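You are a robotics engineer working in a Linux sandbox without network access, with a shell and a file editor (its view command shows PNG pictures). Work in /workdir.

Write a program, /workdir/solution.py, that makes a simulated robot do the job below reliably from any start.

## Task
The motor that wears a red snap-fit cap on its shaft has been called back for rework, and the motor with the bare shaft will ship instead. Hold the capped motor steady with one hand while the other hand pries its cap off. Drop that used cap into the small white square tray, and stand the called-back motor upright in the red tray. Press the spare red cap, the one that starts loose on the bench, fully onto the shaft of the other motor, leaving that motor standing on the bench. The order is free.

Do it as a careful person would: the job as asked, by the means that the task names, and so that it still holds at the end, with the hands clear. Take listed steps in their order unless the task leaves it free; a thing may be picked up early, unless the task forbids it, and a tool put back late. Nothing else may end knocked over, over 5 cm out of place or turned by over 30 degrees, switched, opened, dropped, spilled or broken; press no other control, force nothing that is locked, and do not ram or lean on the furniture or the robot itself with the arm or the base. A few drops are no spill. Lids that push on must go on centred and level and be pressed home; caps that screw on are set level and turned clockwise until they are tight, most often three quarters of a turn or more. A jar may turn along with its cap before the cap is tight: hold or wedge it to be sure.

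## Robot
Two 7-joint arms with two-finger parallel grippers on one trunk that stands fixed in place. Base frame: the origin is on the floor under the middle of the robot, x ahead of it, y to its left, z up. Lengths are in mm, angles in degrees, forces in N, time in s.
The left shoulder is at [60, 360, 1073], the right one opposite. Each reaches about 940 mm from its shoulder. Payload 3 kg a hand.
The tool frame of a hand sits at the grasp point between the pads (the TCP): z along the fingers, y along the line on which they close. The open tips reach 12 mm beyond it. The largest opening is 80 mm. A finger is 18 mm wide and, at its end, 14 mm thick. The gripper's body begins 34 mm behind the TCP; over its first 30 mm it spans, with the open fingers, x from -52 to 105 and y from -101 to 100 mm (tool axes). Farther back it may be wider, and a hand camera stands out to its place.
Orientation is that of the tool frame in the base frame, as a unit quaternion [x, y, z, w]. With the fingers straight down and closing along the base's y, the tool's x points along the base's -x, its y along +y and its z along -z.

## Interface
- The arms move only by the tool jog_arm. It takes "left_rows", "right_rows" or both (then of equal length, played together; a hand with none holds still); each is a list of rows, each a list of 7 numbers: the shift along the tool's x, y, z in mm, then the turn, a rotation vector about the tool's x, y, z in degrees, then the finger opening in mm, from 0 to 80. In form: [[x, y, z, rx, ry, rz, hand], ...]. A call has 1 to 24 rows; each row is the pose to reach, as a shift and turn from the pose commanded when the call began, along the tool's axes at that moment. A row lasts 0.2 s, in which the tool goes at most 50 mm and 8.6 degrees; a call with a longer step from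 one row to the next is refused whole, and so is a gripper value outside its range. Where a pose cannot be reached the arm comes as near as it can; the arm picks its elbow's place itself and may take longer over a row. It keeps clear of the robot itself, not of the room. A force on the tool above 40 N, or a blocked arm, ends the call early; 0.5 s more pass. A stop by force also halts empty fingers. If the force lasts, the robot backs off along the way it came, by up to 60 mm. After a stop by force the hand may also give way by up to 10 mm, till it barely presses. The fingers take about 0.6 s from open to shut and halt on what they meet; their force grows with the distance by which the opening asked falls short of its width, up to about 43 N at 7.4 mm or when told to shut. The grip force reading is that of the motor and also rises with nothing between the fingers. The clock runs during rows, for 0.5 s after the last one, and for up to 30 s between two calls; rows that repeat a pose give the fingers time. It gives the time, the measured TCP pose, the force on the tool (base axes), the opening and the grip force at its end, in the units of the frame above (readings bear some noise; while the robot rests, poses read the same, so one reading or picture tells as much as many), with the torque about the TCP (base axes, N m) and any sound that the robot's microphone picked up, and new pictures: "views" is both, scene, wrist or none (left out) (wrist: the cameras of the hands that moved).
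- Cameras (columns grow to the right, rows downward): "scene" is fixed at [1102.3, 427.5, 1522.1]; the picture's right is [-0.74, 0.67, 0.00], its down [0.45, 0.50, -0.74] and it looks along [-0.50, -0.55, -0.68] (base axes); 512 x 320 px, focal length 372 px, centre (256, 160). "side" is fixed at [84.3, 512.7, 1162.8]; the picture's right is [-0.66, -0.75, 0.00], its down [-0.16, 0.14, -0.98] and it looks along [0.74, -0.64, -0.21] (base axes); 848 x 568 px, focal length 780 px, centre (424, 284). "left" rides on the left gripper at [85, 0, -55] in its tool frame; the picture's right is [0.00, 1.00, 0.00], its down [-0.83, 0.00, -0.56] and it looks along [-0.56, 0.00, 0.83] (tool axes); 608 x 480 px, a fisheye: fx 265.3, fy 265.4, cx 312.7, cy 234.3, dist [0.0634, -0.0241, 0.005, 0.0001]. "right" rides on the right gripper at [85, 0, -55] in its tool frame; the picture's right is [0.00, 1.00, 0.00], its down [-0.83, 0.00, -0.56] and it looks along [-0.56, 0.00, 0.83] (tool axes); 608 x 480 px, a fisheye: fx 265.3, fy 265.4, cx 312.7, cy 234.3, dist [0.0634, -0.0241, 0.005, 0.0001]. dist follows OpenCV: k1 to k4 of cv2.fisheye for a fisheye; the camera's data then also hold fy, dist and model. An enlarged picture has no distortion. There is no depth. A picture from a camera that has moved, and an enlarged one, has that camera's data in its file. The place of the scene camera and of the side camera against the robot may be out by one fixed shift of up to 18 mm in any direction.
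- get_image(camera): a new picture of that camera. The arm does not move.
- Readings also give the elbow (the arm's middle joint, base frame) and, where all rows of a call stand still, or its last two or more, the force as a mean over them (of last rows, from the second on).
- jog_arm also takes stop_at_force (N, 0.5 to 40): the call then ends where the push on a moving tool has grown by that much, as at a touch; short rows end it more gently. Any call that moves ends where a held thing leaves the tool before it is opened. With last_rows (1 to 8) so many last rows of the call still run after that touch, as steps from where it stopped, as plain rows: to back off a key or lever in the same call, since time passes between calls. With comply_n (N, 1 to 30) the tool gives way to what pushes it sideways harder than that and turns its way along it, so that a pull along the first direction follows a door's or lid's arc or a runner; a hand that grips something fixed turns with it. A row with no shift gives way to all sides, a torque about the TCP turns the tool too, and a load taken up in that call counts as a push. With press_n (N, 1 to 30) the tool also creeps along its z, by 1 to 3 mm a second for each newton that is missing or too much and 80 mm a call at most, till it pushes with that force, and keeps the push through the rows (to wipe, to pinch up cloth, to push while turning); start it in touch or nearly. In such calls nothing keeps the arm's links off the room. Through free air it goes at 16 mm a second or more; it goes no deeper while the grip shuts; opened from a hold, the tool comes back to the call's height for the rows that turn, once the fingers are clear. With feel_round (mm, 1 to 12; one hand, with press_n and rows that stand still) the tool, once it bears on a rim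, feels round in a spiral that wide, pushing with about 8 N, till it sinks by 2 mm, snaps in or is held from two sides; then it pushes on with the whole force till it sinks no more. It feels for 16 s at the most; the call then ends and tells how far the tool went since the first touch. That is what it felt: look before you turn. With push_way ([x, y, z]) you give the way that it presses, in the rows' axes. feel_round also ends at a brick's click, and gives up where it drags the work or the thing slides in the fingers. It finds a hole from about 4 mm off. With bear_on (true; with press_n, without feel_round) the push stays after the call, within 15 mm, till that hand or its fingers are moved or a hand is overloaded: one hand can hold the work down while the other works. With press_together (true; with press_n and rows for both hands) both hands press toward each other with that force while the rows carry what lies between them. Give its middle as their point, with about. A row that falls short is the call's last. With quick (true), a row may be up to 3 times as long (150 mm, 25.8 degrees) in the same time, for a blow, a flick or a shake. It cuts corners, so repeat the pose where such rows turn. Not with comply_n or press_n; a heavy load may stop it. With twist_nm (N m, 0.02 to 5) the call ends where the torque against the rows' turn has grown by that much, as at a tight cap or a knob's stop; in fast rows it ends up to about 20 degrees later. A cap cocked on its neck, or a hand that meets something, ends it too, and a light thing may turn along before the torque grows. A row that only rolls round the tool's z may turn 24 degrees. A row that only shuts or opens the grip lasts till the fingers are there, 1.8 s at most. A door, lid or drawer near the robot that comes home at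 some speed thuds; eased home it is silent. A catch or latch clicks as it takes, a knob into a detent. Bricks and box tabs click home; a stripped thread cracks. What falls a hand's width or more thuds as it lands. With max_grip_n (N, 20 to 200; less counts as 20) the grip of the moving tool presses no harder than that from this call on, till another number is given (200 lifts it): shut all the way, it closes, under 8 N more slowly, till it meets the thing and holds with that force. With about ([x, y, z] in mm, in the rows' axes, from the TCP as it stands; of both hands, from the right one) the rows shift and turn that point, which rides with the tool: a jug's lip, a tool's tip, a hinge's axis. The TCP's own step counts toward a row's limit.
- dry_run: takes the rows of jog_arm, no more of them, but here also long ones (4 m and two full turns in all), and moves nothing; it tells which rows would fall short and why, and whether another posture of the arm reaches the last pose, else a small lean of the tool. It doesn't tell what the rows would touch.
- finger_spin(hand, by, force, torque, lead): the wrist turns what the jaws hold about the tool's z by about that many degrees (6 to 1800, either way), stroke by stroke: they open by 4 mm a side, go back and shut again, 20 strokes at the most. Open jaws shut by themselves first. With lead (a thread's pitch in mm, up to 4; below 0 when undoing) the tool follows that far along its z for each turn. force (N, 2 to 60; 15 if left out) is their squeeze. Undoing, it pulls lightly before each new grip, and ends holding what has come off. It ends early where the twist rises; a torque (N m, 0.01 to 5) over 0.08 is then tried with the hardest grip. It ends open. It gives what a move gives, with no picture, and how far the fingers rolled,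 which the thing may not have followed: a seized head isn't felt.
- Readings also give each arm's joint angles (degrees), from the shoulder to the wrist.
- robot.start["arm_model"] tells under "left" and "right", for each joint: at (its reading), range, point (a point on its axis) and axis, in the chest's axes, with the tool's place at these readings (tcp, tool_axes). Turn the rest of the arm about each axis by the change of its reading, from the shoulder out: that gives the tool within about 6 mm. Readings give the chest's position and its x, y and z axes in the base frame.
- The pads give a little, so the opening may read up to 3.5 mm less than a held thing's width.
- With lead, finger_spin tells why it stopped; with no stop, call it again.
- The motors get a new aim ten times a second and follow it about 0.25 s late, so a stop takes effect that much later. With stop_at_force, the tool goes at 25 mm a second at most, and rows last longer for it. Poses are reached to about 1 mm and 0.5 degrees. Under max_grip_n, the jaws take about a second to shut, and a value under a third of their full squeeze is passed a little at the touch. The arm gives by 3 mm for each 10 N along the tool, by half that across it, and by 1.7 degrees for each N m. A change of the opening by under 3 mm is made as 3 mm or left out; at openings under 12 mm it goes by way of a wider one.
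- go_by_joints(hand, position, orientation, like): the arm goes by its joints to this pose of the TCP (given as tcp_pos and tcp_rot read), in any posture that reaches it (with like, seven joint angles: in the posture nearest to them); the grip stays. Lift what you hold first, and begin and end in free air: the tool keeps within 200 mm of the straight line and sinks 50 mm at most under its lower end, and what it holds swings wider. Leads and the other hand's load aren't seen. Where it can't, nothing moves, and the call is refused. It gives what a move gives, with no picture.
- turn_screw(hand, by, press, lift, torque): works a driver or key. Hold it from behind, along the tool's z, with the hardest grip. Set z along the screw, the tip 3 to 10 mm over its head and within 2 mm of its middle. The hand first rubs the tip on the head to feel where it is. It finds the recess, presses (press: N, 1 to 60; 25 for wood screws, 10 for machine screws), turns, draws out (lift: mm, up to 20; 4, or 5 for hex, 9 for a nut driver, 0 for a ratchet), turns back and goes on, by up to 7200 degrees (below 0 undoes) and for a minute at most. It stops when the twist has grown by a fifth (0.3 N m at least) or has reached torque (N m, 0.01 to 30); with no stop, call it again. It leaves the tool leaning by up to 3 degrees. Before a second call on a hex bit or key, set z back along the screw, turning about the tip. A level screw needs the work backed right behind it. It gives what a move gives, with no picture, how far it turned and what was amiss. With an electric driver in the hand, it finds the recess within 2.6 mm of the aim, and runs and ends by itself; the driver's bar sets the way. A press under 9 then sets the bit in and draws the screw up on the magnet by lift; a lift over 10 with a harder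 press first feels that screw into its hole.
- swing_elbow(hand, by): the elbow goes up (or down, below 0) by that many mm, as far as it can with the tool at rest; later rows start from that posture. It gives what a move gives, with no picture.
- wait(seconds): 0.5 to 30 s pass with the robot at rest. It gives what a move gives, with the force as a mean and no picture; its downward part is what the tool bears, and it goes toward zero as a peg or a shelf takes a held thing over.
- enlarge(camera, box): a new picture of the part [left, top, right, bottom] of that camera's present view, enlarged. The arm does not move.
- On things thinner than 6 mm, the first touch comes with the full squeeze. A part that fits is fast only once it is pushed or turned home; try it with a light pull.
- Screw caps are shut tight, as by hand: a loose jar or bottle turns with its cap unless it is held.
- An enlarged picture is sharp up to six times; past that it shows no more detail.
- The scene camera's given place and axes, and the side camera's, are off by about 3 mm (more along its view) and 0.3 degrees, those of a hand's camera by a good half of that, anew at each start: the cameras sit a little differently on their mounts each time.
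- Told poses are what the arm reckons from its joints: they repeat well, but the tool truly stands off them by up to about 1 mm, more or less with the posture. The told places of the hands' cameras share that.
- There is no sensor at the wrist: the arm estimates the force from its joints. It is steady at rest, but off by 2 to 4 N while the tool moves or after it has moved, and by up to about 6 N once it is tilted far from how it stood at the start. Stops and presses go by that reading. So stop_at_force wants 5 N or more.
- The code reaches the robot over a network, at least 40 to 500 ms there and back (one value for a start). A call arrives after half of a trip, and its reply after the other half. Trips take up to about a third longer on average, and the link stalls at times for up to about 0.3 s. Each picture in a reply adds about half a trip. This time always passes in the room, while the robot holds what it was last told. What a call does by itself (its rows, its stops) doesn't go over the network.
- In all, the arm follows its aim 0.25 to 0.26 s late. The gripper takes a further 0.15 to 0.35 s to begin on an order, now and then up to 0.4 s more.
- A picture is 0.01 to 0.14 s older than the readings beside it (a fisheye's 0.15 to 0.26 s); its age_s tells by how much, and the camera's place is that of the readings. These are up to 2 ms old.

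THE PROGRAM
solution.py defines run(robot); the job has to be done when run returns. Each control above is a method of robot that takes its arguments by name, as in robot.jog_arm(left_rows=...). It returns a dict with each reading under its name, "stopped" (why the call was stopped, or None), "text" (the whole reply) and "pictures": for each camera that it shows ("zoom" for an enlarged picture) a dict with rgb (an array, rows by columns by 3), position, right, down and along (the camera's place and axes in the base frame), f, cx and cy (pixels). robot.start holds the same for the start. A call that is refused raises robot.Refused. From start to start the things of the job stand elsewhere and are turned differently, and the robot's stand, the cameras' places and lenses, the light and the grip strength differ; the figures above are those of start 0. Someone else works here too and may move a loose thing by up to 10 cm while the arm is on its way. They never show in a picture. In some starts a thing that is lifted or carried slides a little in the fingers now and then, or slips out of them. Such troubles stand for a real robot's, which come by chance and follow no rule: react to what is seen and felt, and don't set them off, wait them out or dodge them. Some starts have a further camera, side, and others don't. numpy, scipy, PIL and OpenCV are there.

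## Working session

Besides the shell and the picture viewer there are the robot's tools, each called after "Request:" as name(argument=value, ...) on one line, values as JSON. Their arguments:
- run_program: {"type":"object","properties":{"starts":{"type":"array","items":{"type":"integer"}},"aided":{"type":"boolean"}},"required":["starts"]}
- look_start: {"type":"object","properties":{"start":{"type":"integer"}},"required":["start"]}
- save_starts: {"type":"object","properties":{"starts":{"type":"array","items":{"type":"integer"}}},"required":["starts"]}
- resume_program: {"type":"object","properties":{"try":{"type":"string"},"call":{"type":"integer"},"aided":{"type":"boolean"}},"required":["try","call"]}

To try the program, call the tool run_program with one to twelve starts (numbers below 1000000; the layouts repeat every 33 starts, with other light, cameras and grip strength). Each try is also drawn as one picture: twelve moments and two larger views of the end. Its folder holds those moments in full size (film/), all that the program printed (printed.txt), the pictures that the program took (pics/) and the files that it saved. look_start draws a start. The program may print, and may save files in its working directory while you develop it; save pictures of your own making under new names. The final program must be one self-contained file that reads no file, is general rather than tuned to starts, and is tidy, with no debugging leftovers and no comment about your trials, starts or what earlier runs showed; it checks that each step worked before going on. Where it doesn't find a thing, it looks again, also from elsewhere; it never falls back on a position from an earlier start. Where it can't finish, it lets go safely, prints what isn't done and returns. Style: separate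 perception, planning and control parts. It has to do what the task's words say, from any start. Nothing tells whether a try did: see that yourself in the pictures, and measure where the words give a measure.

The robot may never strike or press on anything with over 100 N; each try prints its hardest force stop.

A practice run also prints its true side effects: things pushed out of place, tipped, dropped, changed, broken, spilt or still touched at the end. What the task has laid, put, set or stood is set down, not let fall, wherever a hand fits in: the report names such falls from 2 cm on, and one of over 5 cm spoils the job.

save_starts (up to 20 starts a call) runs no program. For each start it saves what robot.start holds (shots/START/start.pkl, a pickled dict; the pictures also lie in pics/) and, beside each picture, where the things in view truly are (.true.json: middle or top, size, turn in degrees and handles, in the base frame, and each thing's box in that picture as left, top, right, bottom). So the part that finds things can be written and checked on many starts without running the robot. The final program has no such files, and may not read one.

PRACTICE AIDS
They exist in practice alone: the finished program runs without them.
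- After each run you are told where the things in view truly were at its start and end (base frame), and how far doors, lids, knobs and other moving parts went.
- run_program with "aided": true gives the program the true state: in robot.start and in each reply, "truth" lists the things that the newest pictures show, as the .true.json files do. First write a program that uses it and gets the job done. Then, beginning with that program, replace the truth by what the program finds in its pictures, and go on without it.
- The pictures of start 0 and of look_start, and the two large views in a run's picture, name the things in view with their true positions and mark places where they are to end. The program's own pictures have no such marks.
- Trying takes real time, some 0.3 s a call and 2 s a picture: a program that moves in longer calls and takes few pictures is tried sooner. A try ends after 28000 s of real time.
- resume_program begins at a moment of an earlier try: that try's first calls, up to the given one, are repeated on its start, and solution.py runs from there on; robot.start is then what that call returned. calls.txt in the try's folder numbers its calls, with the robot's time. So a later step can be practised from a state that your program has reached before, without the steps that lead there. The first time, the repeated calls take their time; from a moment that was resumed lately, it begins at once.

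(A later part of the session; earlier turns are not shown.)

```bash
            for moved in self.stopovers(scene, name):
                if plan(scene.with_thing(name, moved)) and (step := self.transfer(scene, name, on_bench(moved))):
                    return step
        return None


E
python - <<'E'
p='/workdir/src/d1_motion.py'; s=open(p).read()
s=s.replace('''def lookouts(models, bench):
    """Hands and postures that see the bench from above, each adding most to those before it."""
    cells = bench.grid.at_height(bench.z)[bench.to_edge > -50][::7]
    cells = cells[np.any([np.linalg.norm(cells - m.shoulder, axis=1) < m.reach + 40 for m in models.values()], 0)]
    options = []
    for hand, model in models.items():
        ground = np.r_[model.shoulder[:2], bench.z + 290]
        poses = [Pose(ground + out * heading(toward), tool_axes(toward, 25, True))
                 for toward in range(-60, 61, 10) for out in (520, 620, 720)]
        for pose, q, good in zip(poses, *model.solve(poses)):
            sight = pose.to_local(cells) - CAMERA_PLACE
            if good and bench.inset(pose.p) > -120:
                hidden = np.degrees(np.arctan2(-sight[:, 0], sight[:, 2])) > 50
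                options.append((hand, q, np.exp(-(np.linalg.norm(sight, axis=1) / 520) ** 4) * np.where(hidden, 0.4, 1)))
    unseen''','''def low_paths(scene, load, start, end):
    """Ways from over the start to over the end, best first: low and over the bench, in case the load slips."""
    p, R = stacked([start] + start.steps_to(end, 12, 4))
    share = np.linspace(0, 1, len(p))
    aside = np.cross(UP, end.p - start.p) * (4 * share * (1 - share))[:, None]
    levels, paths = scene.bench.z + np.arange(10, 300, 12.0), []
    for bow in (0, -0.2, 0.2, -0.4, 0.4):
        points = (p + bow * aside) * [1, 1, 0]
        apart = cdist(points, points)
        margins = 10 * ramp(apart[:, [0, -1]].min(1), 5, 40)
        blocked = scene.clearance(placed_balls(load, points[:, None] + levels[:, None] * UP, R[:, None])) < margins[:, None]
        floor = np.where(blocked, levels + 12, levels[0]).max(1)
        floor[[0, -1]] = np.maximum(floor[[0, -1]], [start.p[2] - 16, end.p[2]])
        points[:, 2] = 12 + (ndimage.maximum_filter(floor, 3) - 1.2 * apart).max(1)
        cost = points[:, 2].mean() + 100 * abs(bow) + 500 * ramp(scene.bench.inset(points), 50, 0).mean()
        if not blocked[:, -1].any():
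            paths.append((cost, [Pose(*pose) for pose in zip(points, R)]))
    return [path for _, path in sorted(paths, key=lambda option: option[0])]


def viewpoints(models, bench):
    """Hands, poses and postures that see the bench from above."""
    for hand, model in models.items():
        ground = np.r_[model.shoulder[:2], bench.z + 290]
        poses = [Pose(ground + out * heading(toward), tool_axes(toward, 25, True))
                 for toward in range(-70, 71, 7) for out in (480, 560, 640, 720, 780)]
        for pose, q, good in zip(poses, *model.solve(poses)):
            if good and bench.inset(pose.p) > -120:
                yield hand, pose, q


def lookout_over(models, bench, point):
    hand, _, q = min(viewpoints(models, bench), key=lambda option: np.linalg.norm(option[1].to_world(CAMERA_PLACE) - point))
    return hand, q


def lookouts(models, bench):
    """Hands and postures for a survey, each adding most to those before it."""
    cells = bench.grid.at_height(bench.z)[bench.to_edge > -50][::7]
    cells = cells[np.any([np.linalg.norm(cells - m.shoulder, axis=1) < m.reach + 40 for m in models.values()], 0)]
    options = []
    for hand, pose, q in viewpoints(models, bench):
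        sight = pose.to_local(cells) - CAMERA_PLACE
        hidden = np.degrees(np.arctan2(-sight[:, 0], sight[:, 2])) > 50
        options.append((hand, q, np.exp(-(np.linalg.norm(sight, axis=1) / 520) ** 4) * np.where(hidden, 0.4, 1)))
    unseen''')
s=s.replace('''@dataclass(frozen=True, eq=False)
class Scene:''','''PARKED = np.array([-35.0, -30.0, 0.0, 135.0, 0.0, 75.0, -120.0])    # raised, and out of the other arm's way


@dataclass(frozen=True, eq=False)
class Scene:''')
open(p,'w').write(s)

p='/workdir/src/a_head.py'; s=open(p).read()
s=s.replace("from functools import cached_property\n","from functools import cached_property, partial\nfrom typing import Callable\n")
open(p,'w').write(s)

p='/workdir/src/b1_shapes.py'; s=open(p).read()
s=s.replace('''    hollow: tuple = None

''','''    hollow: tuple = None

    @property
    def width(self):
        return 2 * self.prisms[0][1]

''').replace("max(self.shape.rests[0].symmetry, 15)","max(self.shape.rests[0].symmetry, 10)")
open(p,'w').write(s)

p='/workdir/src/b2_view.py'; s=open(p).read()
s=s.replace('''        middle = thing.middle
        for view in views:''','''        if thing.shape is CAP:    # it is round, so it is not turned about its axis
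            normal[3:, 3:] += 1e4 * np.outer(thing.axis @ axes, thing.axis @ axes)
        middle = thing.middle
        for view in views:''')
s=s.replace("ANY_POSE = (30.0, 30.0, 30.0, 20.0, 20.0, 20.0)","IN_FINGERS = (5.0, 0.5, 5.0, 0.3, 8.0, 0.3)")
open(p,'w').write(s)

p='/workdir/src/b4_stock.py'; s=open(p).read()
s=s.replace('''            thing = fit(with_true_tip(Thing(shape, pose), views, others), views, freedom, others=others)
''','''            if any(other.shape.hollow and other.contains(Thing(shape, pose)) for other in others):
                pose = pose.shifted(TRAY_FLOOR * UP)
            thing = fit(with_true_tip(Thing(shape, pose), views, others), views, freedom, others=others)
''')
open(p,'w').write(s)
E
cat > src/e_control.py <<'E'
# =============================================================================
# Control
# =============================================================================

class Arm:
    """One arm with its gripper and its camera."""

    GIVE = np.array([0.15, 0.15, 0.3])    # mm for each newton, along the tool's axes

    def __init__(self, robot, hand, readings):
        self.robot, self.hand, self.readings = robot, hand, readings
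        self.model = ArmModel(robot.start, hand)
        self.aim = self.pose
        self.opening = min(self.width, OPEN)
        self.mount_error = mount_error(robot.start["pictures"][hand], self.pose, self.width)
        self.heard = ""
        self.load = None      # name of the thing in the fingers
        self.grip = None      # the tool in that thing's frame
        self.way_out = []     # poses that lead from its work into free air

    def _read(self, name):
        return np.array(self.readings[f"{self.hand}_{name}"], float)

    @property
    def pose(self):
        return Pose(self._read("tcp_pos"), Rotation.from_quat(self._read("tcp_rot")).as_matrix())

    @property
    def joints(self):
        return self._read("joint angles")

    @property
    def width(self):
        return float(self._read("gripper_width"))

    @property
    def force(self):
        return self._read("wrist_force")

    @property
    def balls(self):
        hand = placed_balls(hand_balls(self.width), self.pose.p, self.pose.R)
        return np.vstack([hand, self.model.balls(self.joints, self.width)[0, len(hand):]])

    def _take(self, reply):
        self.readings.update(reply)
        self.heard += str(reply.get("heard") or "")
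        return reply["stopped"]

    def _jog(self, poses, **options):
        """One call through the poses; tells why it stopped early, if it did."""
        rows = [[*self.aim.to_local(pose.p), *to_rotvec(self.aim.R.T @ pose.R), self.opening] for pose in poses]
        stopped = self._take(self.robot.jog_arm(**{f"{self.hand}_rows": np.round(rows, 3).tolist()}, **options))
        self.aim = self.pose if stopped else poses[-1]
        return stopped

    def move(self, *poses, speed=20.0):
        """Go through free air along straight lines, so many mm a row."""
        steps = steps_along([self.aim, *poses, poses[-1]], speed, min(speed / 3, 8.0))
        for first in range(0, len(steps), 24):
            stopped = self._jog(steps[first:first + 24])
            distance, angle = self.aim.gap(self.pose)
            if stopped or distance > 6 or angle > 3:
                self.aim = self.pose
                raise Setback(stopped or f"the {self.hand} hand fell short by {distance:.0f} mm")

    def feel_to(self, pose, force=8.0, speed=2.5):
        """Go slowly toward a pose and stop at a touch; tells whether there was one."""
        steps = self.aim.steps_to(pose, speed, 3.0)
        return any(self._jog(steps[first:first + 24], stop_at_force=force) for first in range(0, len(steps), 24))

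    def bear_down(self, newtons):
        """Push straight down by about so much more, allowing for the way the arm gives."""
        shift = self.aim.R @ (self.GIVE * (-newtons * UP @ self.aim.R))
        return self._jog([self.aim.shifted(shift)] * 3)

    def set_opening(self, opening):
        self.opening = opening
        self._jog([self.aim] * 3)

    def withdraw(self):
        way_out, self.way_out = self.way_out, []
        if way_out:
            self.move(*way_out)

    def swing(self, postures):
        """Go by the joints from posture to posture, in pieces short enough to keep to the planned way."""
        for goal in postures:
            pieces = int(np.max(np.abs(goal - self.joints) / [50, 50, 50, 60, 70, 70, 130])) + 1
            for q in np.linspace(self.joints, goal, pieces + 1)[1:]:
                pose = self.model.pose(q)
                stopped = self._take(self.robot.go_by_joints(
                    hand=self.hand, position=pose.p.tolist(), like=q.tolist(),
                    orientation=Rotation.from_matrix(pose.R).as_quat().tolist()))
                self.aim = self.pose if stopped else pose
                if stopped:
                    raise Setback(stopped)

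    def rest(self):
        self._take(self.robot.wait(seconds=0.5))

    def view(self, other, picture=None):
        """A picture of the hand's camera as a view, with the camera at its true place."""
        picture = picture or self.robot.get_image(camera=self.hand)["pictures"][self.hand]
        position = picture["position"] + self.pose.R @ self.mount_error
        return View({**picture, "position": position}, np.vstack([self.balls, other.balls]))

    def close_view(self, other, wide, points, margin):
        """An enlarged view of the points and so many mm around them."""
        uv = wide.project(np.array(points))
        if (uv < 0).any() or (uv > wide.size).any():
            return wide
        half = max(np.ptp(uv, axis=0).max() / 2 + margin / min(wide.mm_per_pixel(p) for p in points), 50)
        middle = (uv.min(0) + uv.max(0)) / 2
        box = np.clip([middle - half, middle + half], 0, wide.size).astype(int).ravel().tolist()
        return self.view(other, self.robot.enlarge(camera=self.hand, box=box)["pictures"]["zoom"])


E
cat > src/f_job.py <<'E'
class Moved(Setback):
    """A thing is no longer where the plan had it, but its new place is known."""


class Worker:
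    """Both arms with what they know of the bench; does and checks single steps."""

    def __init__(self, robot):
        readings = dict(robot.start)
        self.arms = {hand: Arm(robot, hand, readings) for hand in HANDS}
        self.planner = Planner({hand: arm.model for hand, arm in self.arms.items()})
        self.start_pictures = robot.start["pictures"]
        self.scene = Scene(None, {})
        self.last_seen = {}
        self.pressed_home = False

    def other(self, arm):
        return self.arms[OTHER[arm.hand]]

    def note(self, name, thing):
        self.scene = self.scene.with_thing(name, thing)

    def swing(self, arm, posture, scene):
        if np.abs(posture - arm.joints).max() > 1:
            arm.swing(joint_path(arm.model, scene, arm.joints, posture, arm.width, self.other(arm).balls))

    def park(self, arm, scene):
        if arm.model.pose(PARKED).gap(arm.pose)[0] > 10:
            self.swing(arm, PARKED, scene)

    # ---- looking ----

    def first_views(self):
        """The hands' views at the start, and the bench as all cameras show it then."""
        views = [arm.view(self.other(arm), self.start_pictures[hand]) for hand, arm in self.arms.items()]
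        every = views + [View(picture, views[0].robot_balls) for camera, picture in self.start_pictures.items()
                         if camera not in HANDS]
        return views, Bench(every, rough_bench_height(every, min(arm.pose.p[2] for arm in self.arms.values())))

    def views_from(self, postures, bench):
        aloft, views = Scene(bench, {}, headroom=220.0), []
        for hand, posture in sorted(postures, key=lambda option: (option[0], option[1][0])):
            arm = self.arms[hand]
            self.park(self.other(arm), aloft)
            self.swing(arm, posture, aloft)
            arm.rest()
            views.append(arm.view(self.other(arm)))
        return views

    def survey(self):
        """Look over the whole bench, from more places as long as something is missing."""
        self.last_seen.update(self.scene.things)
        if self.scene.bench is None:
            views, bench = self.first_views()
        else:
            views, bench = [], self.scene.bench
            for arm in self.arms.values():
                self.park(arm, self.scene)
        models, within_reach = self.planner.models, partial(self.planner.hands_for, leeway=100)
        postures, things, over_cup = lookouts(models, bench), self.last_seen, False
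        for count in (5, 0, 3, 3):
            batch = list(itertools.islice(postures, count))
            if "cup" in things and not over_cup:
                batch, over_cup = batch + [lookout_over(models, bench, things["cup"].middle)], True
            views += self.views_from(batch, bench)
            feet = [thing.pose.p[2] for thing in things.values() if thing.upright and thing.pose.p[2] < bench.z + 30]
            bench = Bench(views, self.scene.bench.z if self.last_seen else
                          np.median(feet) if feet else rough_bench_height(views, bench.z + 200))
            things = take_stock(views, bench, {**things, **self.last_seen}, within_reach)
            if over_cup and not unaccounted(things):
                break
        self.scene = Scene(bench, things)
        trace("survey", self, views=views)

    def glance(self, arm, target):
        """A view from where the hand is; checks that the target and the things around it are in their places."""
        view, things = arm.view(self.other(arm)), self.scene.things
        for name, thing in things.items():
            if name not in (arm.load, self.other(arm).load) and (name == target or in_plain_sight(name, view, things)):
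                now = track(name, view, self.scene.things, self.scene.bench)
                if now is None and name == target:
                    trace("lost " + name, self, views=[view])
                    raise Setback(f"lost sight of the {WORDS[name]}")
                if now is not None and now.is_off(thing):
                    self.note(name, now)
                    trace(f"moved {name} {np.round(now.middle - thing.middle)}", self, views=[view])
        if self.scene.things is not things:
            raise Moved("something has been moved")
        return view

    def note_load(self, arm):
        self.note(arm.load, self.scene.things[arm.load].at(arm.pose @ arm.grip.inverse()))

    def measure_load(self, arm, view):
        """See how the load lies in the fingers; tells whether it has slid."""
        believed = self.scene.things[arm.load]
        held = find_in_fingers(believed, view)
        if held is None:
            raise Setback(f"the {WORDS[arm.load]} is askew in the fingers")
        arm.grip = held.pose.inverse() @ arm.pose
        self.note(arm.load, held)
        trace(f"in hand {np.round(believed.pose.to_local(held.middle) - believed.pose.to_local(believed.middle), 1)} "
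              f"{np.round(to_rotvec(believed.pose.R.T @ held.pose.R), 1)} e{evidence(held, [view]).edges:.2f}", self, views=[view])
        return held.is_off(believed)

    # ---- handling ----

    def grasp(self, station, name, shape):
        """Come in, measure the named thing from close by, and grip its part of this shape."""
        arm, planned = self.arms[station.hand], self.scene.things[name]
        self.swing(arm, station.far_joints, self.scene)
        arm.rest()
        views = [self.glance(arm, name)]
        arm.opening, arm.way_out = station.opening, [station.far]
        arm.move(station.near)
        wide = self.glance(arm, name)
        top = planned.pose.to_world([0, 0, 0.75 * planned.shape.height])
        views.append(arm.close_view(self.other(arm), wide, [top], 15 + 0.6 * planned.shape.height))
        thing = fit(planned, views, ANY_HEIGHT, others=all_but(self.scene.things, name))
        self.note(name, thing)
        trace(f"grasp {name} {np.round(thing.middle - planned.middle, 1)}", self, views=views)
        correction = thing.pose @ planned.pose.inverse()
        pose, near = correction @ station.pose, correction @ station.near
        arm.way_out = [near, station.far]
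        arm.move(near.shifted(0.2 * (pose.p - near.p)))
        if arm.feel_to(pose) and arm.pose.gap(pose)[0] > 3:
            raise Setback(f"the hand met something on its way to the {WORDS[name]}")
        arm.set_opening(0.0)
        if abs(arm.width - shape.width) > 5:
            raise Setback(f"the grip on the {WORDS[name]} failed")
        arm.grip = station.grip @ pose.inverse() @ arm.pose
        return arm

    def release(self, arm):
        """Open the fingers and draw the hand back into free air."""
        if arm.load:
            self.note_load(arm)
        if arm.opening == 0:
            arm.set_opening(OPEN if arm.width > OPEN_FOR_CAP - 8 else OPEN_FOR_CAP)
        arm.load = None
        arm.withdraw()

    def travel(self, arm, path):
        """Carry the load along a path, and check that it is still there."""
        try:
            arm.move(*path)
        finally:
            self.note_load(arm)
            arm.way_out = [arm.pose.shifted(max(self.scene.bench.z + 160 - arm.pose.p[2], 20) * UP)]
        if not self.holds_load(arm):
            raise Setback(f"the {WORDS[arm.load]} slipped out")

    def holds_load(self, arm):
        return arm.load is not None and arm.width > self.scene.things[arm.load].shape.width - 6

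    def carry(self, arm, goal):
        """Bring the load over its goal, following that if it is moved; gives the station and a view from there."""
        shape = self.scene.things[arm.load].shape
        for _ in range(5):
            scene = self.scene.without(arm.load)
            placings = self.planner.placings(arm.hand, scene, shape, arm.grip, goal)
            delivery = self.planner.delivery(scene, shape, placings, arm.joints, arm.aim)
            if delivery is None:
                break
            station, path = delivery
            try:
                if len(path) > 18:
                    self.travel(arm, path[:-12])
                    self.glance(arm, None)
                    path = path[-12:]
                self.travel(arm, path)
                view = self.glance(arm, goal.host)
            except Moved:
                continue
            if not self.measure_load(arm, view):
                return station, view
        raise Setback(f"found no way to bring the {WORDS[arm.load]} to its place")

    def set_down(self, arm, goal):
        """Lower the load till it stands, or in the white tray till it hangs low inside, and let go."""
        station, _ = self.carry(arm, goal)
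        pose = station.pose if goal is IN_CUP else station.pose @ station.grip.inverse() @ arm.grip
        self.travel(arm, [pose.shifted((arm.aim.p[2] - pose.p[2]) * UP)])
        touched = arm.feel_to(pose if goal is IN_CUP else pose.shifted(-8 * UP), force=6.0)
        self.note_load(arm)
        trace(f"set down {touched} {np.round(arm.pose.p - pose.p, 1)} {arm.force}", self)
        if not self.holds_load(arm) or arm.pose.p[2] > pose.p[2] + 6 or not (touched or goal is IN_CUP):
            raise Setback(f"the {WORDS[arm.load]} did not come to rest where it should")
        arm.way_out = [station.near.shifted(pose.p - station.pose.p), station.far]
        self.release(arm)

    def aim_at_shaft(self, arm, station, wide):
        """Measure the held cap and the shaft in the same close views; gives the tool's pose with the cap seated."""
        motor, other = self.scene.things["shipping"], self.other(arm)
        marks = [motor.pose.to_world([0, 0, MOTOR_TOP])]
        views = [arm.close_view(other, wide, marks, 45)]
        motor = fit(motor, views, others=all_but(self.scene.things, "shipping"))
        seat = Pose(seated_cap(motor).pose.p, (station.pose @ station.grip.inverse()).R)
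        above = (seat @ arm.grip).shifted((SHAFT_TOP - CAP_SEAT + 8) * UP)
        self.travel(arm, [above.shifted(-16 * seat.R[:, 0])])
        wide = self.glance(arm, "shipping")
        close = arm.close_view(other, wide, marks + [arm.pose.p], 26)
        self.measure_load(arm, close)
        motor = fit(motor, views + [close], ANY_HEIGHT, 2.0)
        motor = fit(motor, [close], ON_BENCH, 1.5, all_but(self.scene.things, "shipping"))
        self.note("shipping", motor)
        trace("aim", self, views=views + [close])
        return Pose(seated_cap(motor).pose.p, seat.R) @ arm.grip

    def press_on(self, arm):
        """Slide the spare cap down the shaft and press it home."""
        station, wide = self.carry(arm, ON_SHAFT)
        seated = self.aim_at_shaft(arm, station, wide)
        seated = seated.shifted(arm.aim.p - arm.pose.p)
        depth = SHAFT_TOP - CAP_SEAT
        for offset in np.vstack([np.zeros(2), circle(0.7, count=6), circle(1.4, count=10)]):
            aim = seated.shifted(np.r_[offset, 0])
            self.travel(arm, [arm.aim.shifted(max(aim.p[2] + depth + 4 - arm.aim.p[2], 0) * UP), aim.shifted((depth + 4) * UP)])
            idle = arm.force[2]
            arm.heard = ""
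            touched = arm.feel_to(aim, force=7.0, speed=1.5)
            trace(f"insert {offset} {touched} {np.round(arm.pose.p - aim.p, 1)} {arm.force}", self)
            if arm.pose.p[2] < aim.p[2] + depth - 6:
                break
        else:
            raise Setback("the cap does not find the shaft")
        arm.way_out = [station.near.shifted(aim.p - station.pose.p), station.far]
        arm.load = None
        self.scene = self.scene.without("spare")
        self.note("shipping", Thing(CAPPED_MOTOR, self.scene.things["shipping"].pose))
        for _ in range(12):
            missing = 33 - (arm.force[2] - idle)
            if missing < 2 or arm.bear_down(min(missing, 10)):
                break
            trace(f"press {np.round(arm.pose.p - aim.p, 1)} {arm.force} {arm.heard}", self)
        self.pressed_home = "snap" in arm.heard
        arm.bear_down(idle - arm.force[2])
        self.release(arm)

    def transfer(self, step):
        self.park(self.arms[OTHER[step.grasp.hand]], self.scene)
        arm = self.grasp(step.grasp, step.name, self.scene.things[step.name].shape)
        arm.load = step.name
        if step.goal is ON_SHAFT:
            self.press_on(arm)
        else:
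            self.set_down(arm, step.goal)

    def pry(self, step):
        """Hold the motor, pull its cap off with the other hand, and put that cap into the white tray."""
        self.park(self.arms[step.pull.hand], self.scene)
        planned = self.scene.things["rework"]
        holder = self.grasp(step.hold, "rework", CAPPED_MOTOR)
        holder.load = "rework"
        self.note("rework", planned)
        puller = self.grasp(step.pull, "rework", CAP)
        puller.way_out[0] = puller.way_out[0].shifted(LIFT * UP)
        puller.move(puller.aim.shifted(LIFT * UP), speed=2.0)
        trace(f"pulled {puller.width} {puller.heard} {puller.force} {holder.force}", self)
        if puller.width < CAP.width - 6:
            raise Setback("the fingers slid off the used cap")
        puller.load = "used"
        self.note("used", seated_cap(planned))
        self.note("rework", Thing(BARE_MOTOR, self.scene.things["rework"].pose))
        self.travel(puller, puller.way_out)
        self.release(holder)
        self.park(holder, self.scene.without("used"))
        self.set_down(puller, IN_CUP)

    def let_go(self):
        """After a setback: set down what is still held, and free both hands."""
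        for arm in sorted(self.arms.values(), key=lambda arm: arm.load == "rework"):
            if self.holds_load(arm) and self.scene.things[arm.load].pose.p[2] > self.scene.bench.z + 3:
                try:
                    self.set_down(arm, on_bench(*self.planner.stopovers(self.scene, arm.load)))
                except Setback as setback:
                    print("Setback:", setback)
                    arm.feel_to(arm.aim.shifted((self.scene.bench.z - arm.aim.p[2]) * UP))
            self.release(arm)


# =============================================================================
# The job
# =============================================================================

WORDS = {"tray": "red tray", "cup": "white tray", "rework": "called-back motor", "shipping": "motor that ships",
         "used": "used cap", "spare": "spare cap"}


def open_points(worker):
    """What is not done: for each point its words, the things that it needs, and a way to plan it."""
    things, planner = worker.scene.things, worker.planner

    def lies_in(name, tray):
        return name in things and tray in things and things[tray].contains(things[name])

    def stand_up(scene):
        return planner.transfer(scene, "shipping", on_bench(*planner.stopovers(scene, "shipping")))

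    def pry(scene):
        return planner.pry(scene, planner.hands_for(scene.things["cup"].middle, 20))

    if "shipping" in things and not things["shipping"].upright:
        yield "the motor that ships does not stand", ["shipping"], stand_up
    if not (is_worn("spare", things) and worker.pressed_home):
        yield "the spare cap is not pressed home", ["spare", "shipping"], partial(planner.transfer, name="spare", goal=ON_SHAFT)
    if is_worn("used", things):
        yield "the used cap is still on its motor, which is not in the red tray", ["rework", "cup"], pry
        return
    if not lies_in("used", "cup"):
        yield "the used cap is not in the white tray", ["used", "cup"], partial(planner.transfer, name="used", goal=IN_CUP)
    if not (lies_in("rework", "tray") and things["rework"].upright):
        yield ("the called-back motor does not stand in the red tray", ["rework", "tray"],
               partial(planner.transfer, name="rework", goal=IN_TRAY))


def work(worker):
    """Do steps as long as there are any; tells whether there was one."""
    for count in range(12):
        things = worker.scene.things
        chores = [(name, plan) for _, (name, *hosts), plan in open_points(worker)
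                  if name in things and all(host in things and things[host].upright for host in hosts)]
        step = worker.planner.next_step(worker.scene, chores)
        trace("step", worker, step=step)
        if step is None:
            return count > 0
        try:
            worker.pry(step) if isinstance(step, Pry) else worker.transfer(step)
        except Moved:
            worker.let_go()
    return True


def run(robot):
    worker = Worker(robot)
    for _ in range(8):
        try:
            worker.let_go()
            worker.survey()
            if not work(worker):
                break
        except (Setback, robot.Refused) as setback:
            print("Setback:", setback)
    try:
        worker.let_go()
        for arm in worker.arms.values():
            worker.park(arm, worker.scene)
    except (Setback, robot.Refused) as setback:
        print("Setback:", setback)
    undone = [words for words, _, _ in open_points(worker)]
    print("Not done: " + "; ".join(undone) + "." if undone else "The job is done.")
E
cat >> src/b4_stock.py <<'E'
def find_in_fingers(believed, view):
    """A held thing as the view shows it; between the pads it can only have slid or swung."""
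    middle, axes, tries = believed.middle, believed.pose.R, []
    for x, z, swing in sorted(lattice([0, -6, 6], [0, -7, 7], [0, -18, 18]), key=np.count_nonzero):
        R = turn(axes[:, 1], swing)
        guess = believed.at(Pose(middle + axes @ [x, 0, z] + R @ (believed.pose.p - middle), R @ axes))
        thing = fit(guess, [view], IN_FINGERS, 3.0, axes=axes)
        tries.append((evidence(thing, [view]).edges, thing))
        if tries[-1][0] > 0.75:
            break
    edges, thing = max(tries, key=lambda match: match[0])
    return thing if edges > 0.35 else None


E
cat > dev/trace.py <<'E'


import pickle, time
_n = [0, time.time()]
np.set_printoptions(precision=1, suppress=True, linewidth=200)
def _desc(st):
    z=st.pose.R[:,2]; return f"{st.hand[0]} {np.round(st.pose.p)} az{azimuth(z):.0f} lean{np.degrees(np.arccos(-z[2])):.0f}{'A' if st.pose.R[2,0]>0 else 'B'} h{(st.grip.p+3*st.grip.R[:,2])[2]:.0f} c{st.cost:.1f}"
def trace(text, worker, views=(), step=None):
    SH=[BARE_MOTOR,CAPPED_MOTOR,RED_TRAY,WHITE_TRAY,CAP]; _n[0]+=1; th=worker.scene.things
    if isinstance(step,Pry): text+=' pry '+_desc(step.hold)+' / '+_desc(step.pull)
    elif step: text+=f' {step.name}->{step.goal.host} '+_desc(step.grasp)
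    if text=='survey': text+=f' z{worker.scene.bench.z:.1f} n{len(views)} '+' '.join(f"{n}{'*' if t.shape is CAPPED_MOTOR else ''}{'' if t.upright else '~'}{np.round(t.middle).astype(int)}" for n,t in th.items())
    with open('log.txt','a') as f: print(_n[0],f"t{worker.arms['left'].readings['t']:.0f}",text,file=f)
    if views: pickle.dump(([{k:(cv2.imencode('.png',x.astype(np.uint8))[1] if k=='rgb' else (x.p,x.R) if k=='camera' else x) for k,x in v.__dict__.items() if k in('rgb','size','camera','eye','focal','centre','bend','robot_balls')} for v in views],{n:(SH.index(t.shape),t.pose.p,t.pose.R) for n,t in th.items()},worker.scene.bench.z),open(f'v{_n[0]}.pkl','wb'))
E
cat > build.sh <<'E'
cd /workdir; cat src/*.py dev/trace.py > solution.py; python -c "import solution"
E
cat >> dev/common.py <<'E'
SH=[BARE_MOTOR,CAPPED_MOTOR,RED_TRAY,WHITE_TRAY,CAP]
def rundir(r): return sorted(glob.glob(f'/workdir/runs/{r}' if '_' in str(r) else f'/workdir/runs/*_start{r}'))[-1]
def load_trace(r,n):
    L,th,z=pickle.load(open(f'{rundir(r)}/v{n}.pkl','rb')); out=[]
    for d in L:
        v=View.__new__(View); v.__dict__.update(d); v.rgb=cv2.imdecode(v.rgb,1).astype(np.float32); v.camera=Pose(*v.camera); out.append(v)
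    return out,{n:Thing(SH[i],Pose(p,R)) for n,(i,p,R) in th.items()},z
E
cat > dev/show.py <<'E'
exec(open('/workdir/dev/common.py').read())
out=[]
for n in sys.argv[2:]:
    V,th,z=load_trace(sys.argv[1],n); out+=[draw(v,th.values()) for v in V]
mont(out,cols=3 if len(out)!=4 else 2,h=440)
E
sed -i 's/pl.within_reach/partial(pl.hands_for,leeway=100)/' dev/t11.py
cat > dev/t15.py <<'E'
exec(open('/workdir/dev/cache.py').read())
exec(open('/workdir/dev/trace.py').read())
class W: pass
def play(s,pl,sc):
    w=W(); w.planner=pl; w.scene=sc; w.pressed_home=True; line=f'start {s}:'
    for k in range(8):
        th=w.scene.things; t=time.time()
        ch=[(name, plan) for _, (name, *hosts), plan in open_points(w) if name in th and all(h in th and th[h].upright for h in hosts)]
        st=pl.next_step(w.scene,ch)
        if st is None: break
        if isinstance(st,Pry):
            w.scene=w.scene.with_thing('rework',Thing(BARE_MOTOR,th['rework'].pose)); g=st.pull; name,goal,shape,start,q='used',IN_CUP,CAP,g.far,g.far_joints; line+='\n  pry '+_desc(st.hold)+' /'
        else: g=st.grasp; name,goal,shape,start,q=st.name,st.goal,th[st.name].shape,g.pose,g.joints; line+='\n  '+name
        sc=w.scene.without(name); d=pl.delivery(sc,shape,pl.placings(g.hand,sc,shape,g.grip,goal),q,start)
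        if d is None: line+=' NO DELIVERY'; break
        park=pl.models[OTHER[g.hand]].balls(PARKED,80)[0]; gap=min(ball_gap(np.vstack(x.sweep),park) for x in (g,d[0]))
        line+=f' {_desc(g)} -> {goal.host} {_desc(d[0])} top{max(p.p[2] for p in d[1])-sc.bench.z:.0f} {time.time()-t:.0f}s'+(f' PARKGAP {gap:.0f}' if gap<60 else '')
        w.scene=sc.with_thing('shipping',Thing(CAPPED_MOTOR,th['shipping'].pose)) if goal is ON_SHAFT else sc.with_thing(name,Thing(shape,d[0].pose@g.grip.inverse()))
    print(line,'\n  UNDONE' if list(open_points(w)) else '',flush=True)
if __name__=='__main__':
  for s in map(int,sys.argv[1:]): play(s,*setup(s))
E
sh build.sh; export OMP_NUM_THREADS=1 OPENBLAS_NUM_THREADS=1; (timeout 550 python dev/t15.py 0 4 5 7 8  > /tmp/a.txt 2>&1 & timeout 550 python dev/t15.py 18 21 27 30 > /tmp/b.txt 2>&1; wait); cat /tmp/a.txt /tmp/b.txt
```

```text
start 0:
  spare r [ 885. -125.  817.] az64 lean38A h17 c3.0 -> shipping r [658.  41. 909.] az120 lean38A h17 c0.9 top154 1s
  rework l [844. 179. 868.] az-20 lean38B h67 c1.3 -> None l [ 700. -168.  867.] az-13 lean38B h67 c0.9 top166 4s
  pry l [ 695. -166.  867.] az-13 lean52B h67 c3.4 / r [ 711. -170.  909.] az167 lean23A h17 c1.0 -> cup r [ 831. -358.  829.] az120 lean8A h17 c3.5 top253 3s
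  rework r [ 712. -161.  867.] az-103 lean30A h67 c1.0 -> tray r [824.  37. 870.] az-2 lean30A h67 c3.4 top142 1s 
start 4:
  spare l [711. 497. 815.] az-80 lean37A h17 c2.1 -> shipping l [734. 432. 906.] az-86 lean37A h17 c0.8 top154 1s
  rework l [523. 517. 864.] az-122 lean38A h67 c1.1 -> None l [666. 269. 864.] az-69 lean38A h67 c0.9 top94 3s
  pry r [656. 254. 864.] az21 lean52B h67 c8.3 / l [671. 260. 906.] az-159 lean23A h17 c1.1 -> cup l [889. 239. 836.] az-40 lean37B h17 c6.3 top253 3s
  rework l [667. 269. 864.] az-69 lean30B h67 c1.1 -> tray l [638. 692. 867.] az-46 lean30B h67 c1.9 top142 2s 
start 5:
  spare r [864. -38. 812.] az62 lean45A h17 c3.6 -> shipping r [ 646. -246.  903.] az56 lean45A h17 c0.9 top154 1s
  pry l [721. 102. 861.] az-81 lean67A h67 c1.6 / r [723.  88. 903.] az89 lean68A h17 c1.2 -> cup r [ 877. -362.  831.] az-60 lean38B h17 c8.4 top226 1s
  rework l [714.  89. 863.] az9 lean30A h67 c1.0 -> tray l [831. 130. 865.] az7 lean30A h67 c1.9 top142 1s 
start 7:
  pry l [714. 200. 871.] az-54 lean67A h67 c2.4 / r [724. 185. 913.] az96 lean60A h17 c1.7 -> cup r [ 811. -134.  831.] az-166 lean0B h17 c4.0 top226 4s
  rework l [718. 195. 872.] az-54 lean30B h67 c1.1 -> tray l [885. 170. 875.] az-39 lean30B h67 c2.5 top142 1s
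  shipping l [766.  17. 872.] az9 lean30A h67 c1.1 -> None l [661.  49. 872.] az4 lean30A h67 c0.7 top94 32s
  spare r [871. -10. 827.] az21 lean30A h21 c6.6 -> shipping r [669.  50. 918.] az4 lean30A h21 c0.8 top154 1s 
start 8:
  spare r [ 827. -112.  823.] az90 lean38A h17 c2.0 -> shipping r [ 605. -225.  915.] az145 lean38A h17 c0.7 top154 1s
  pry l [597. 268. 870.] az-134 lean75A h67 c1.3 / r [588. 258. 913.] az66 lean45B h17 c1.2 -> cup r [ 644. -416.  835.] az-20 lean15B h17 c4.0 top238 1s
  rework l [596. 253. 872.] az136 lean38A h67 c0.9 -> tray l [856.  57. 876.] az15 lean38A h67 c2.3 top142 1s 
start 18:
  spare r [ 561. -643.  825.] az92 lean38A h17 c1.6 -> shipping r [ 400. -529.  916.] az142 lean38A h17 c0.8 top154 2s
  rework r [ 561. -397.  874.] az-116 lean37A h67 c1.1 -> None r [ 650. -260.  874.] az-90 lean38A h67 c0.5 top94 4s
  pry l [ 650. -259.  873.] az-90 lean68A h67 c1.4 / r [ 650. -273.  915.] az90 lean60A h17 c1.0 -> cup r [ 398. -921.  851.] az-140 lean45A h17 c5.4 top226 1s
  rework r [ 650. -261.  875.] az-90 lean30A h67 c0.9 -> tray r [ 706. -528.  878.] az-130 lean30A h67 c1.8 top142 2s 
start 21:
  spare l [646. 654. 817.] az102 lean37A h17 c1.6 -> shipping l [339. 642. 907.] az175 lean38A h17 c0.9 top154 2s
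  rework l [379. 825. 865.] az-47 lean37A h67 c0.9 -> None l [585. 408. 866.] az-123 lean38A h67 c0.7 top142 3s
  pry r [572. 387. 865.] az57 lean60A h67 c2.5 / l [581. 403. 906.] az-113 lean68A h17 c1.0 -> cup l [728. 411. 826.] az140 lean8A h17 c3.9 top219 2s
  rework l [585. 408. 866.] az-123 lean38A h67 c1.0 -> tray l [534. 802. 870.] az-40 lean37A h67 c1.9 top142 2s 
start 27:
  pry l [691. 305. 858.] az-124 lean60A h67 c1.7 / r [684. 294. 899.] az56 lean67B h17 c2.0 -> cup r [ 917. -116.  846.] az20 lean38B h17 c8.6 top218 1s
  rework l [680. 288. 859.] az56 lean37A h67 c1.0 -> tray l [878. 170. 862.] az19 lean38A h67 c2.2 top142 1s
  shipping l [697.  -4. 859.] az33 lean30A h67 c0.9 -> None l [711. -59. 859.] az-5 lean30A h67 c0.6 top94 26s
  spare l [880.  -9. 813.] az-6 lean45A h21 c11.2 -> shipping l [718. -60. 904.] az5 lean45A h21 c1.0 top154 1s 
start 30:
  spare r [ 839. -208.  821.] az79 lean37A h17 c1.9 -> shipping r [ 645. -206.  912.] az119 lean37A h17 c0.7 top154 1s
  pry l [740. 161. 868.] az-77 lean82A h67 c2.1 / r [742. 147. 910.] az83 lean68A h17 c1.3 -> cup r [ 595. -498.  829.] az-40 lean7B h17 c4.1 top219 1s
  rework r [733. 148. 870.] az13 lean38A h67 c1.2 -> tray r [786. -27. 873.] az-9 lean38A h67 c2.0 top142 1s 
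```

Request:
run_program(starts=[30], aided=true)

```text
start 30: the program ran to its end; ended at 247 s after 131 calls; force stops 0; side effects: none; picture: runs/010_start30/film.png
truly, at the start (base frame, mm): finished motor middle [741.0, 150.0, 844.0], turned 102.0 degrees; shaft cap middle [742.0, 150.0, 906.0], turned 102.0 degrees; white counting cup middle [598.0, -501.0, 822.0], turned -90.0 degrees; red rework tray top [796.0, -28.0, 806.0], turned -9.0 degrees; finished motor middle [642.0, -204.0, 844.0], turned 99.0 degrees; motor shaft middle [643.0, -204.0, 902.0], turned to -0.0 degrees (shut 0.0, open 360.0); front carton flap middle [632.0, -681.0, 995.0], turned to 119.4 degrees (shut 0.0, open 150.0); shaft cap middle [838.0, -206.0, 814.0], turned 85.0 degrees
truly, at the end (base frame, mm): finished motor middle [795.0, -28.0, 848.0], turned 81.0 degrees; shaft cap middle [594.0, -494.0, 814.0], turned -129.0 degrees; white counting cup middle [598.0, -501.0, 822.0], turned -90.0 degrees; finished motor middle [643.0, -204.0, 844.0], turned 99.0 degrees; front carton flap middle [632.0, -681.0, 995.0], turned to 119.4 degrees (shut 0.0, open 150.0); shipping carton middle [707.0, -687.0, 884.0], turned -95.0 degrees; back carton flap middle [785.0, -693.0, 993.0], turned to 126.5 degrees (shut 0.0, open 150.0)
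truly, parts that move: motor shaft turns from 0 (shut) to 360 (open) degrees: -0 at the start, -0 to -0 on the way, 0 at the end; front carton flap turns from 0 (shut) to 150 (open) degrees: 119.4 at the start, 119.4 to 119.4 on the way, 119.4 at the end; back carton flap turns from 0 (shut) to 150 (open) degrees: 126.5 at the start, 126.5 to 126.5 on the way, 126.5 at the end; blow-off box blow button slides from 0 (shut) to 4 (open) mm: -0 at the start, -0 to -0 on the way, -0 at the end; blow-off box power switch turns from 0 (shut) to 90 (open) degrees: 0 at the start, 0 to 0 on the way, 0 at the end; blow-off box guard lid turns from 0 (shut) to 100 (open) degrees: -0 at the start, -0 to -0 on the way, -0 at the end; back carton flap turns from 0 (shut) to 150 (open) degrees: 126.5 at the start, 126.5 to 126.5 on the way, 126.5 at the end; front carton flap turns from 0 (shut) to 150 (open) degrees: 119.4 at the start, 119.4 to 119.4 on the way, 119.4 at the end
The job is done.
```

```bash
cd /workdir && cat $(ls -d runs/*_start30 | tail -1)/log.txt
```

```text
1 t43 survey z800.9 n8 tray[796 -28 822] shipping[ 645 -204  843] rework*[743 150 843] cup[ 599 -502  821] spare[ 839 -206  813]
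2 t43 step spare->shipping r [ 839. -208.  820.] az80 lean38A h17 c2.0
3 t60 grasp spare [-0.9  0.7  3.1]
4 t74 in hand [ 0.4  0.3 -1.4] [-0.   0.2  0. ] e0.87
5 t76 in hand [0.2 0.  0.5] [-0.  -0.3 -0. ] e0.96
6 t76 aim
7 t82 insert [0. 0.] False [ 0.2 -0.1  2.7] [-0.1 -0.9  4.4]
8 t83 press [ 0.1 -0.1  2.6] [ 0.3 -0.8 10.3] 
9 t84 press [0.2 0.2 2.5] [-1.5 -2.6 15. ] 
10 t86 press [-0.3 -0.2  1.2] [-2.2 -3.6 17. ] snap
11 t87 press [-0.3 -0.2  1.2] [-3.5 -4.7 22.4] snap
12 t88 press [-0.2 -0.2  0.7] [-4.2 -3.9 23.8] snap
13 t89 press [-0.2 -0.2  0.9] [-5.2 -7.  32.5] snap
14 t95 step pry l [741. 160. 869.] az-77 lean67A h67 c1.9 / r [743. 147. 910.] az93 lean68A h17 c1.5
15 t110 grasp rework [-0.5 -0.7  0.3]
16 t128 grasp rework [0.3 1.7 1.6]
17 t140 pulled 15.5 snappop [ 1.4 -0.6 -1.2] [5.  1.4 4.2]
18 t168 in hand [-0.  -0.   0.7] [-0.   0.3 -0. ] e0.82
19 t173 set down False [0.  0.2 0.2] [ 0.9 -1.8  0.5]
20 t177 step rework->tray r [733. 148. 871.] az12 lean37A h67 c1.2
21 t186 grasp rework [1.2 1.4 0.7]
22 t199 in hand [ 0.4 -0.2  0.3] [0.1 0.2 0.1] e0.97
23 t205 set down True [-0.7 -0.3  2.9] [ 1.6 -1.1 -6.2]
24 t209 step
25 t236 survey z800.9 n6 tray[796 -28 823] shipping*[ 645 -204  843] rework[797 -29 847] cup[ 599 -502  822] used~[ 595 -495  813]
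26 t236 step
```

View /workdir/runs/010_start30/film.png

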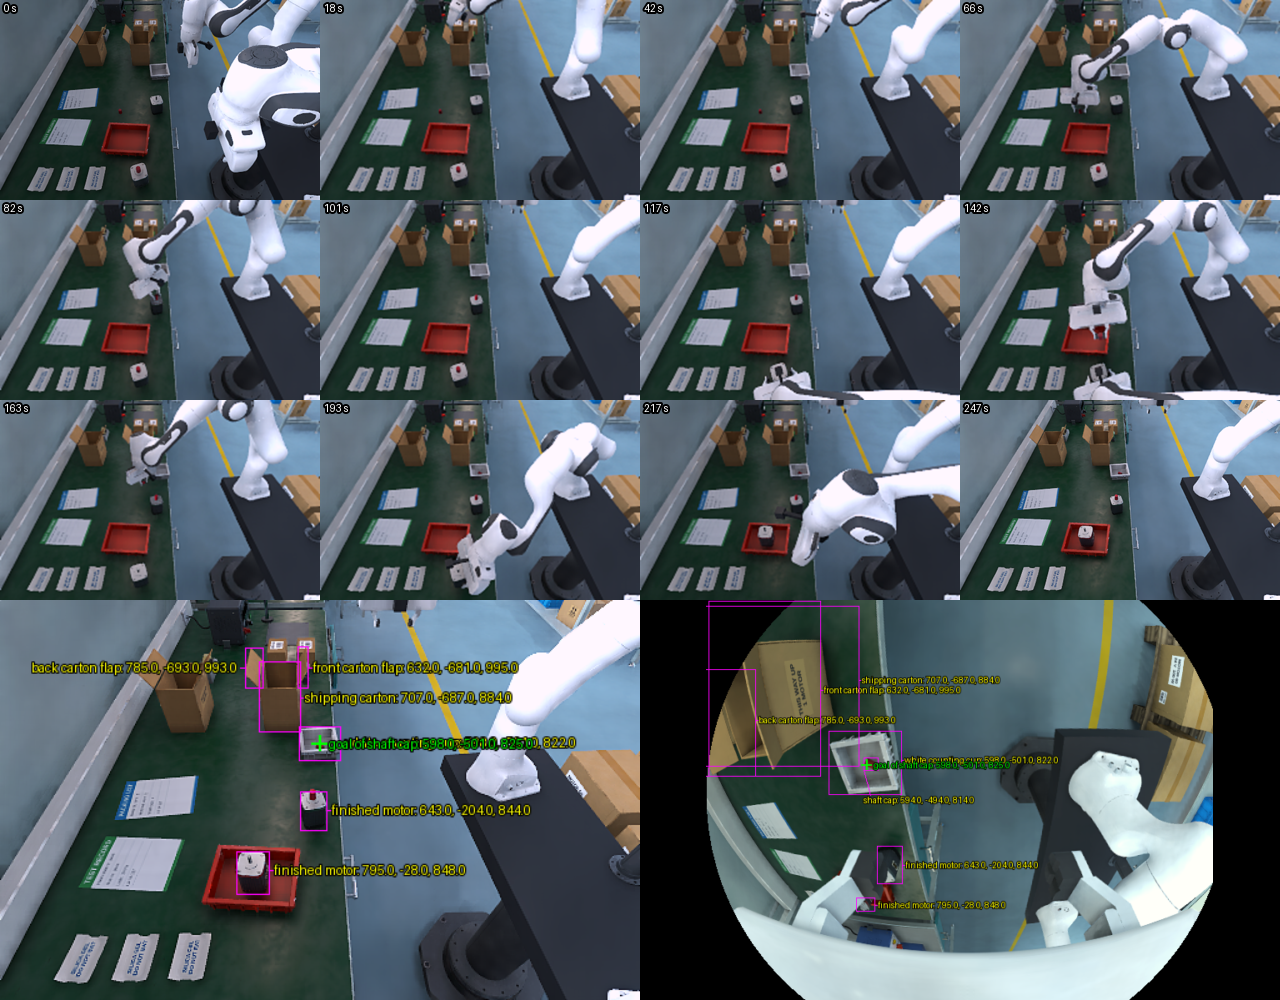

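```bash
cd /workdir && python dev/show.py 30 3 6 16; grep -n "stop_at" runs/010_start30/calls.txt | cut -c1-200 | tail -3
```

```text
(no output)
```

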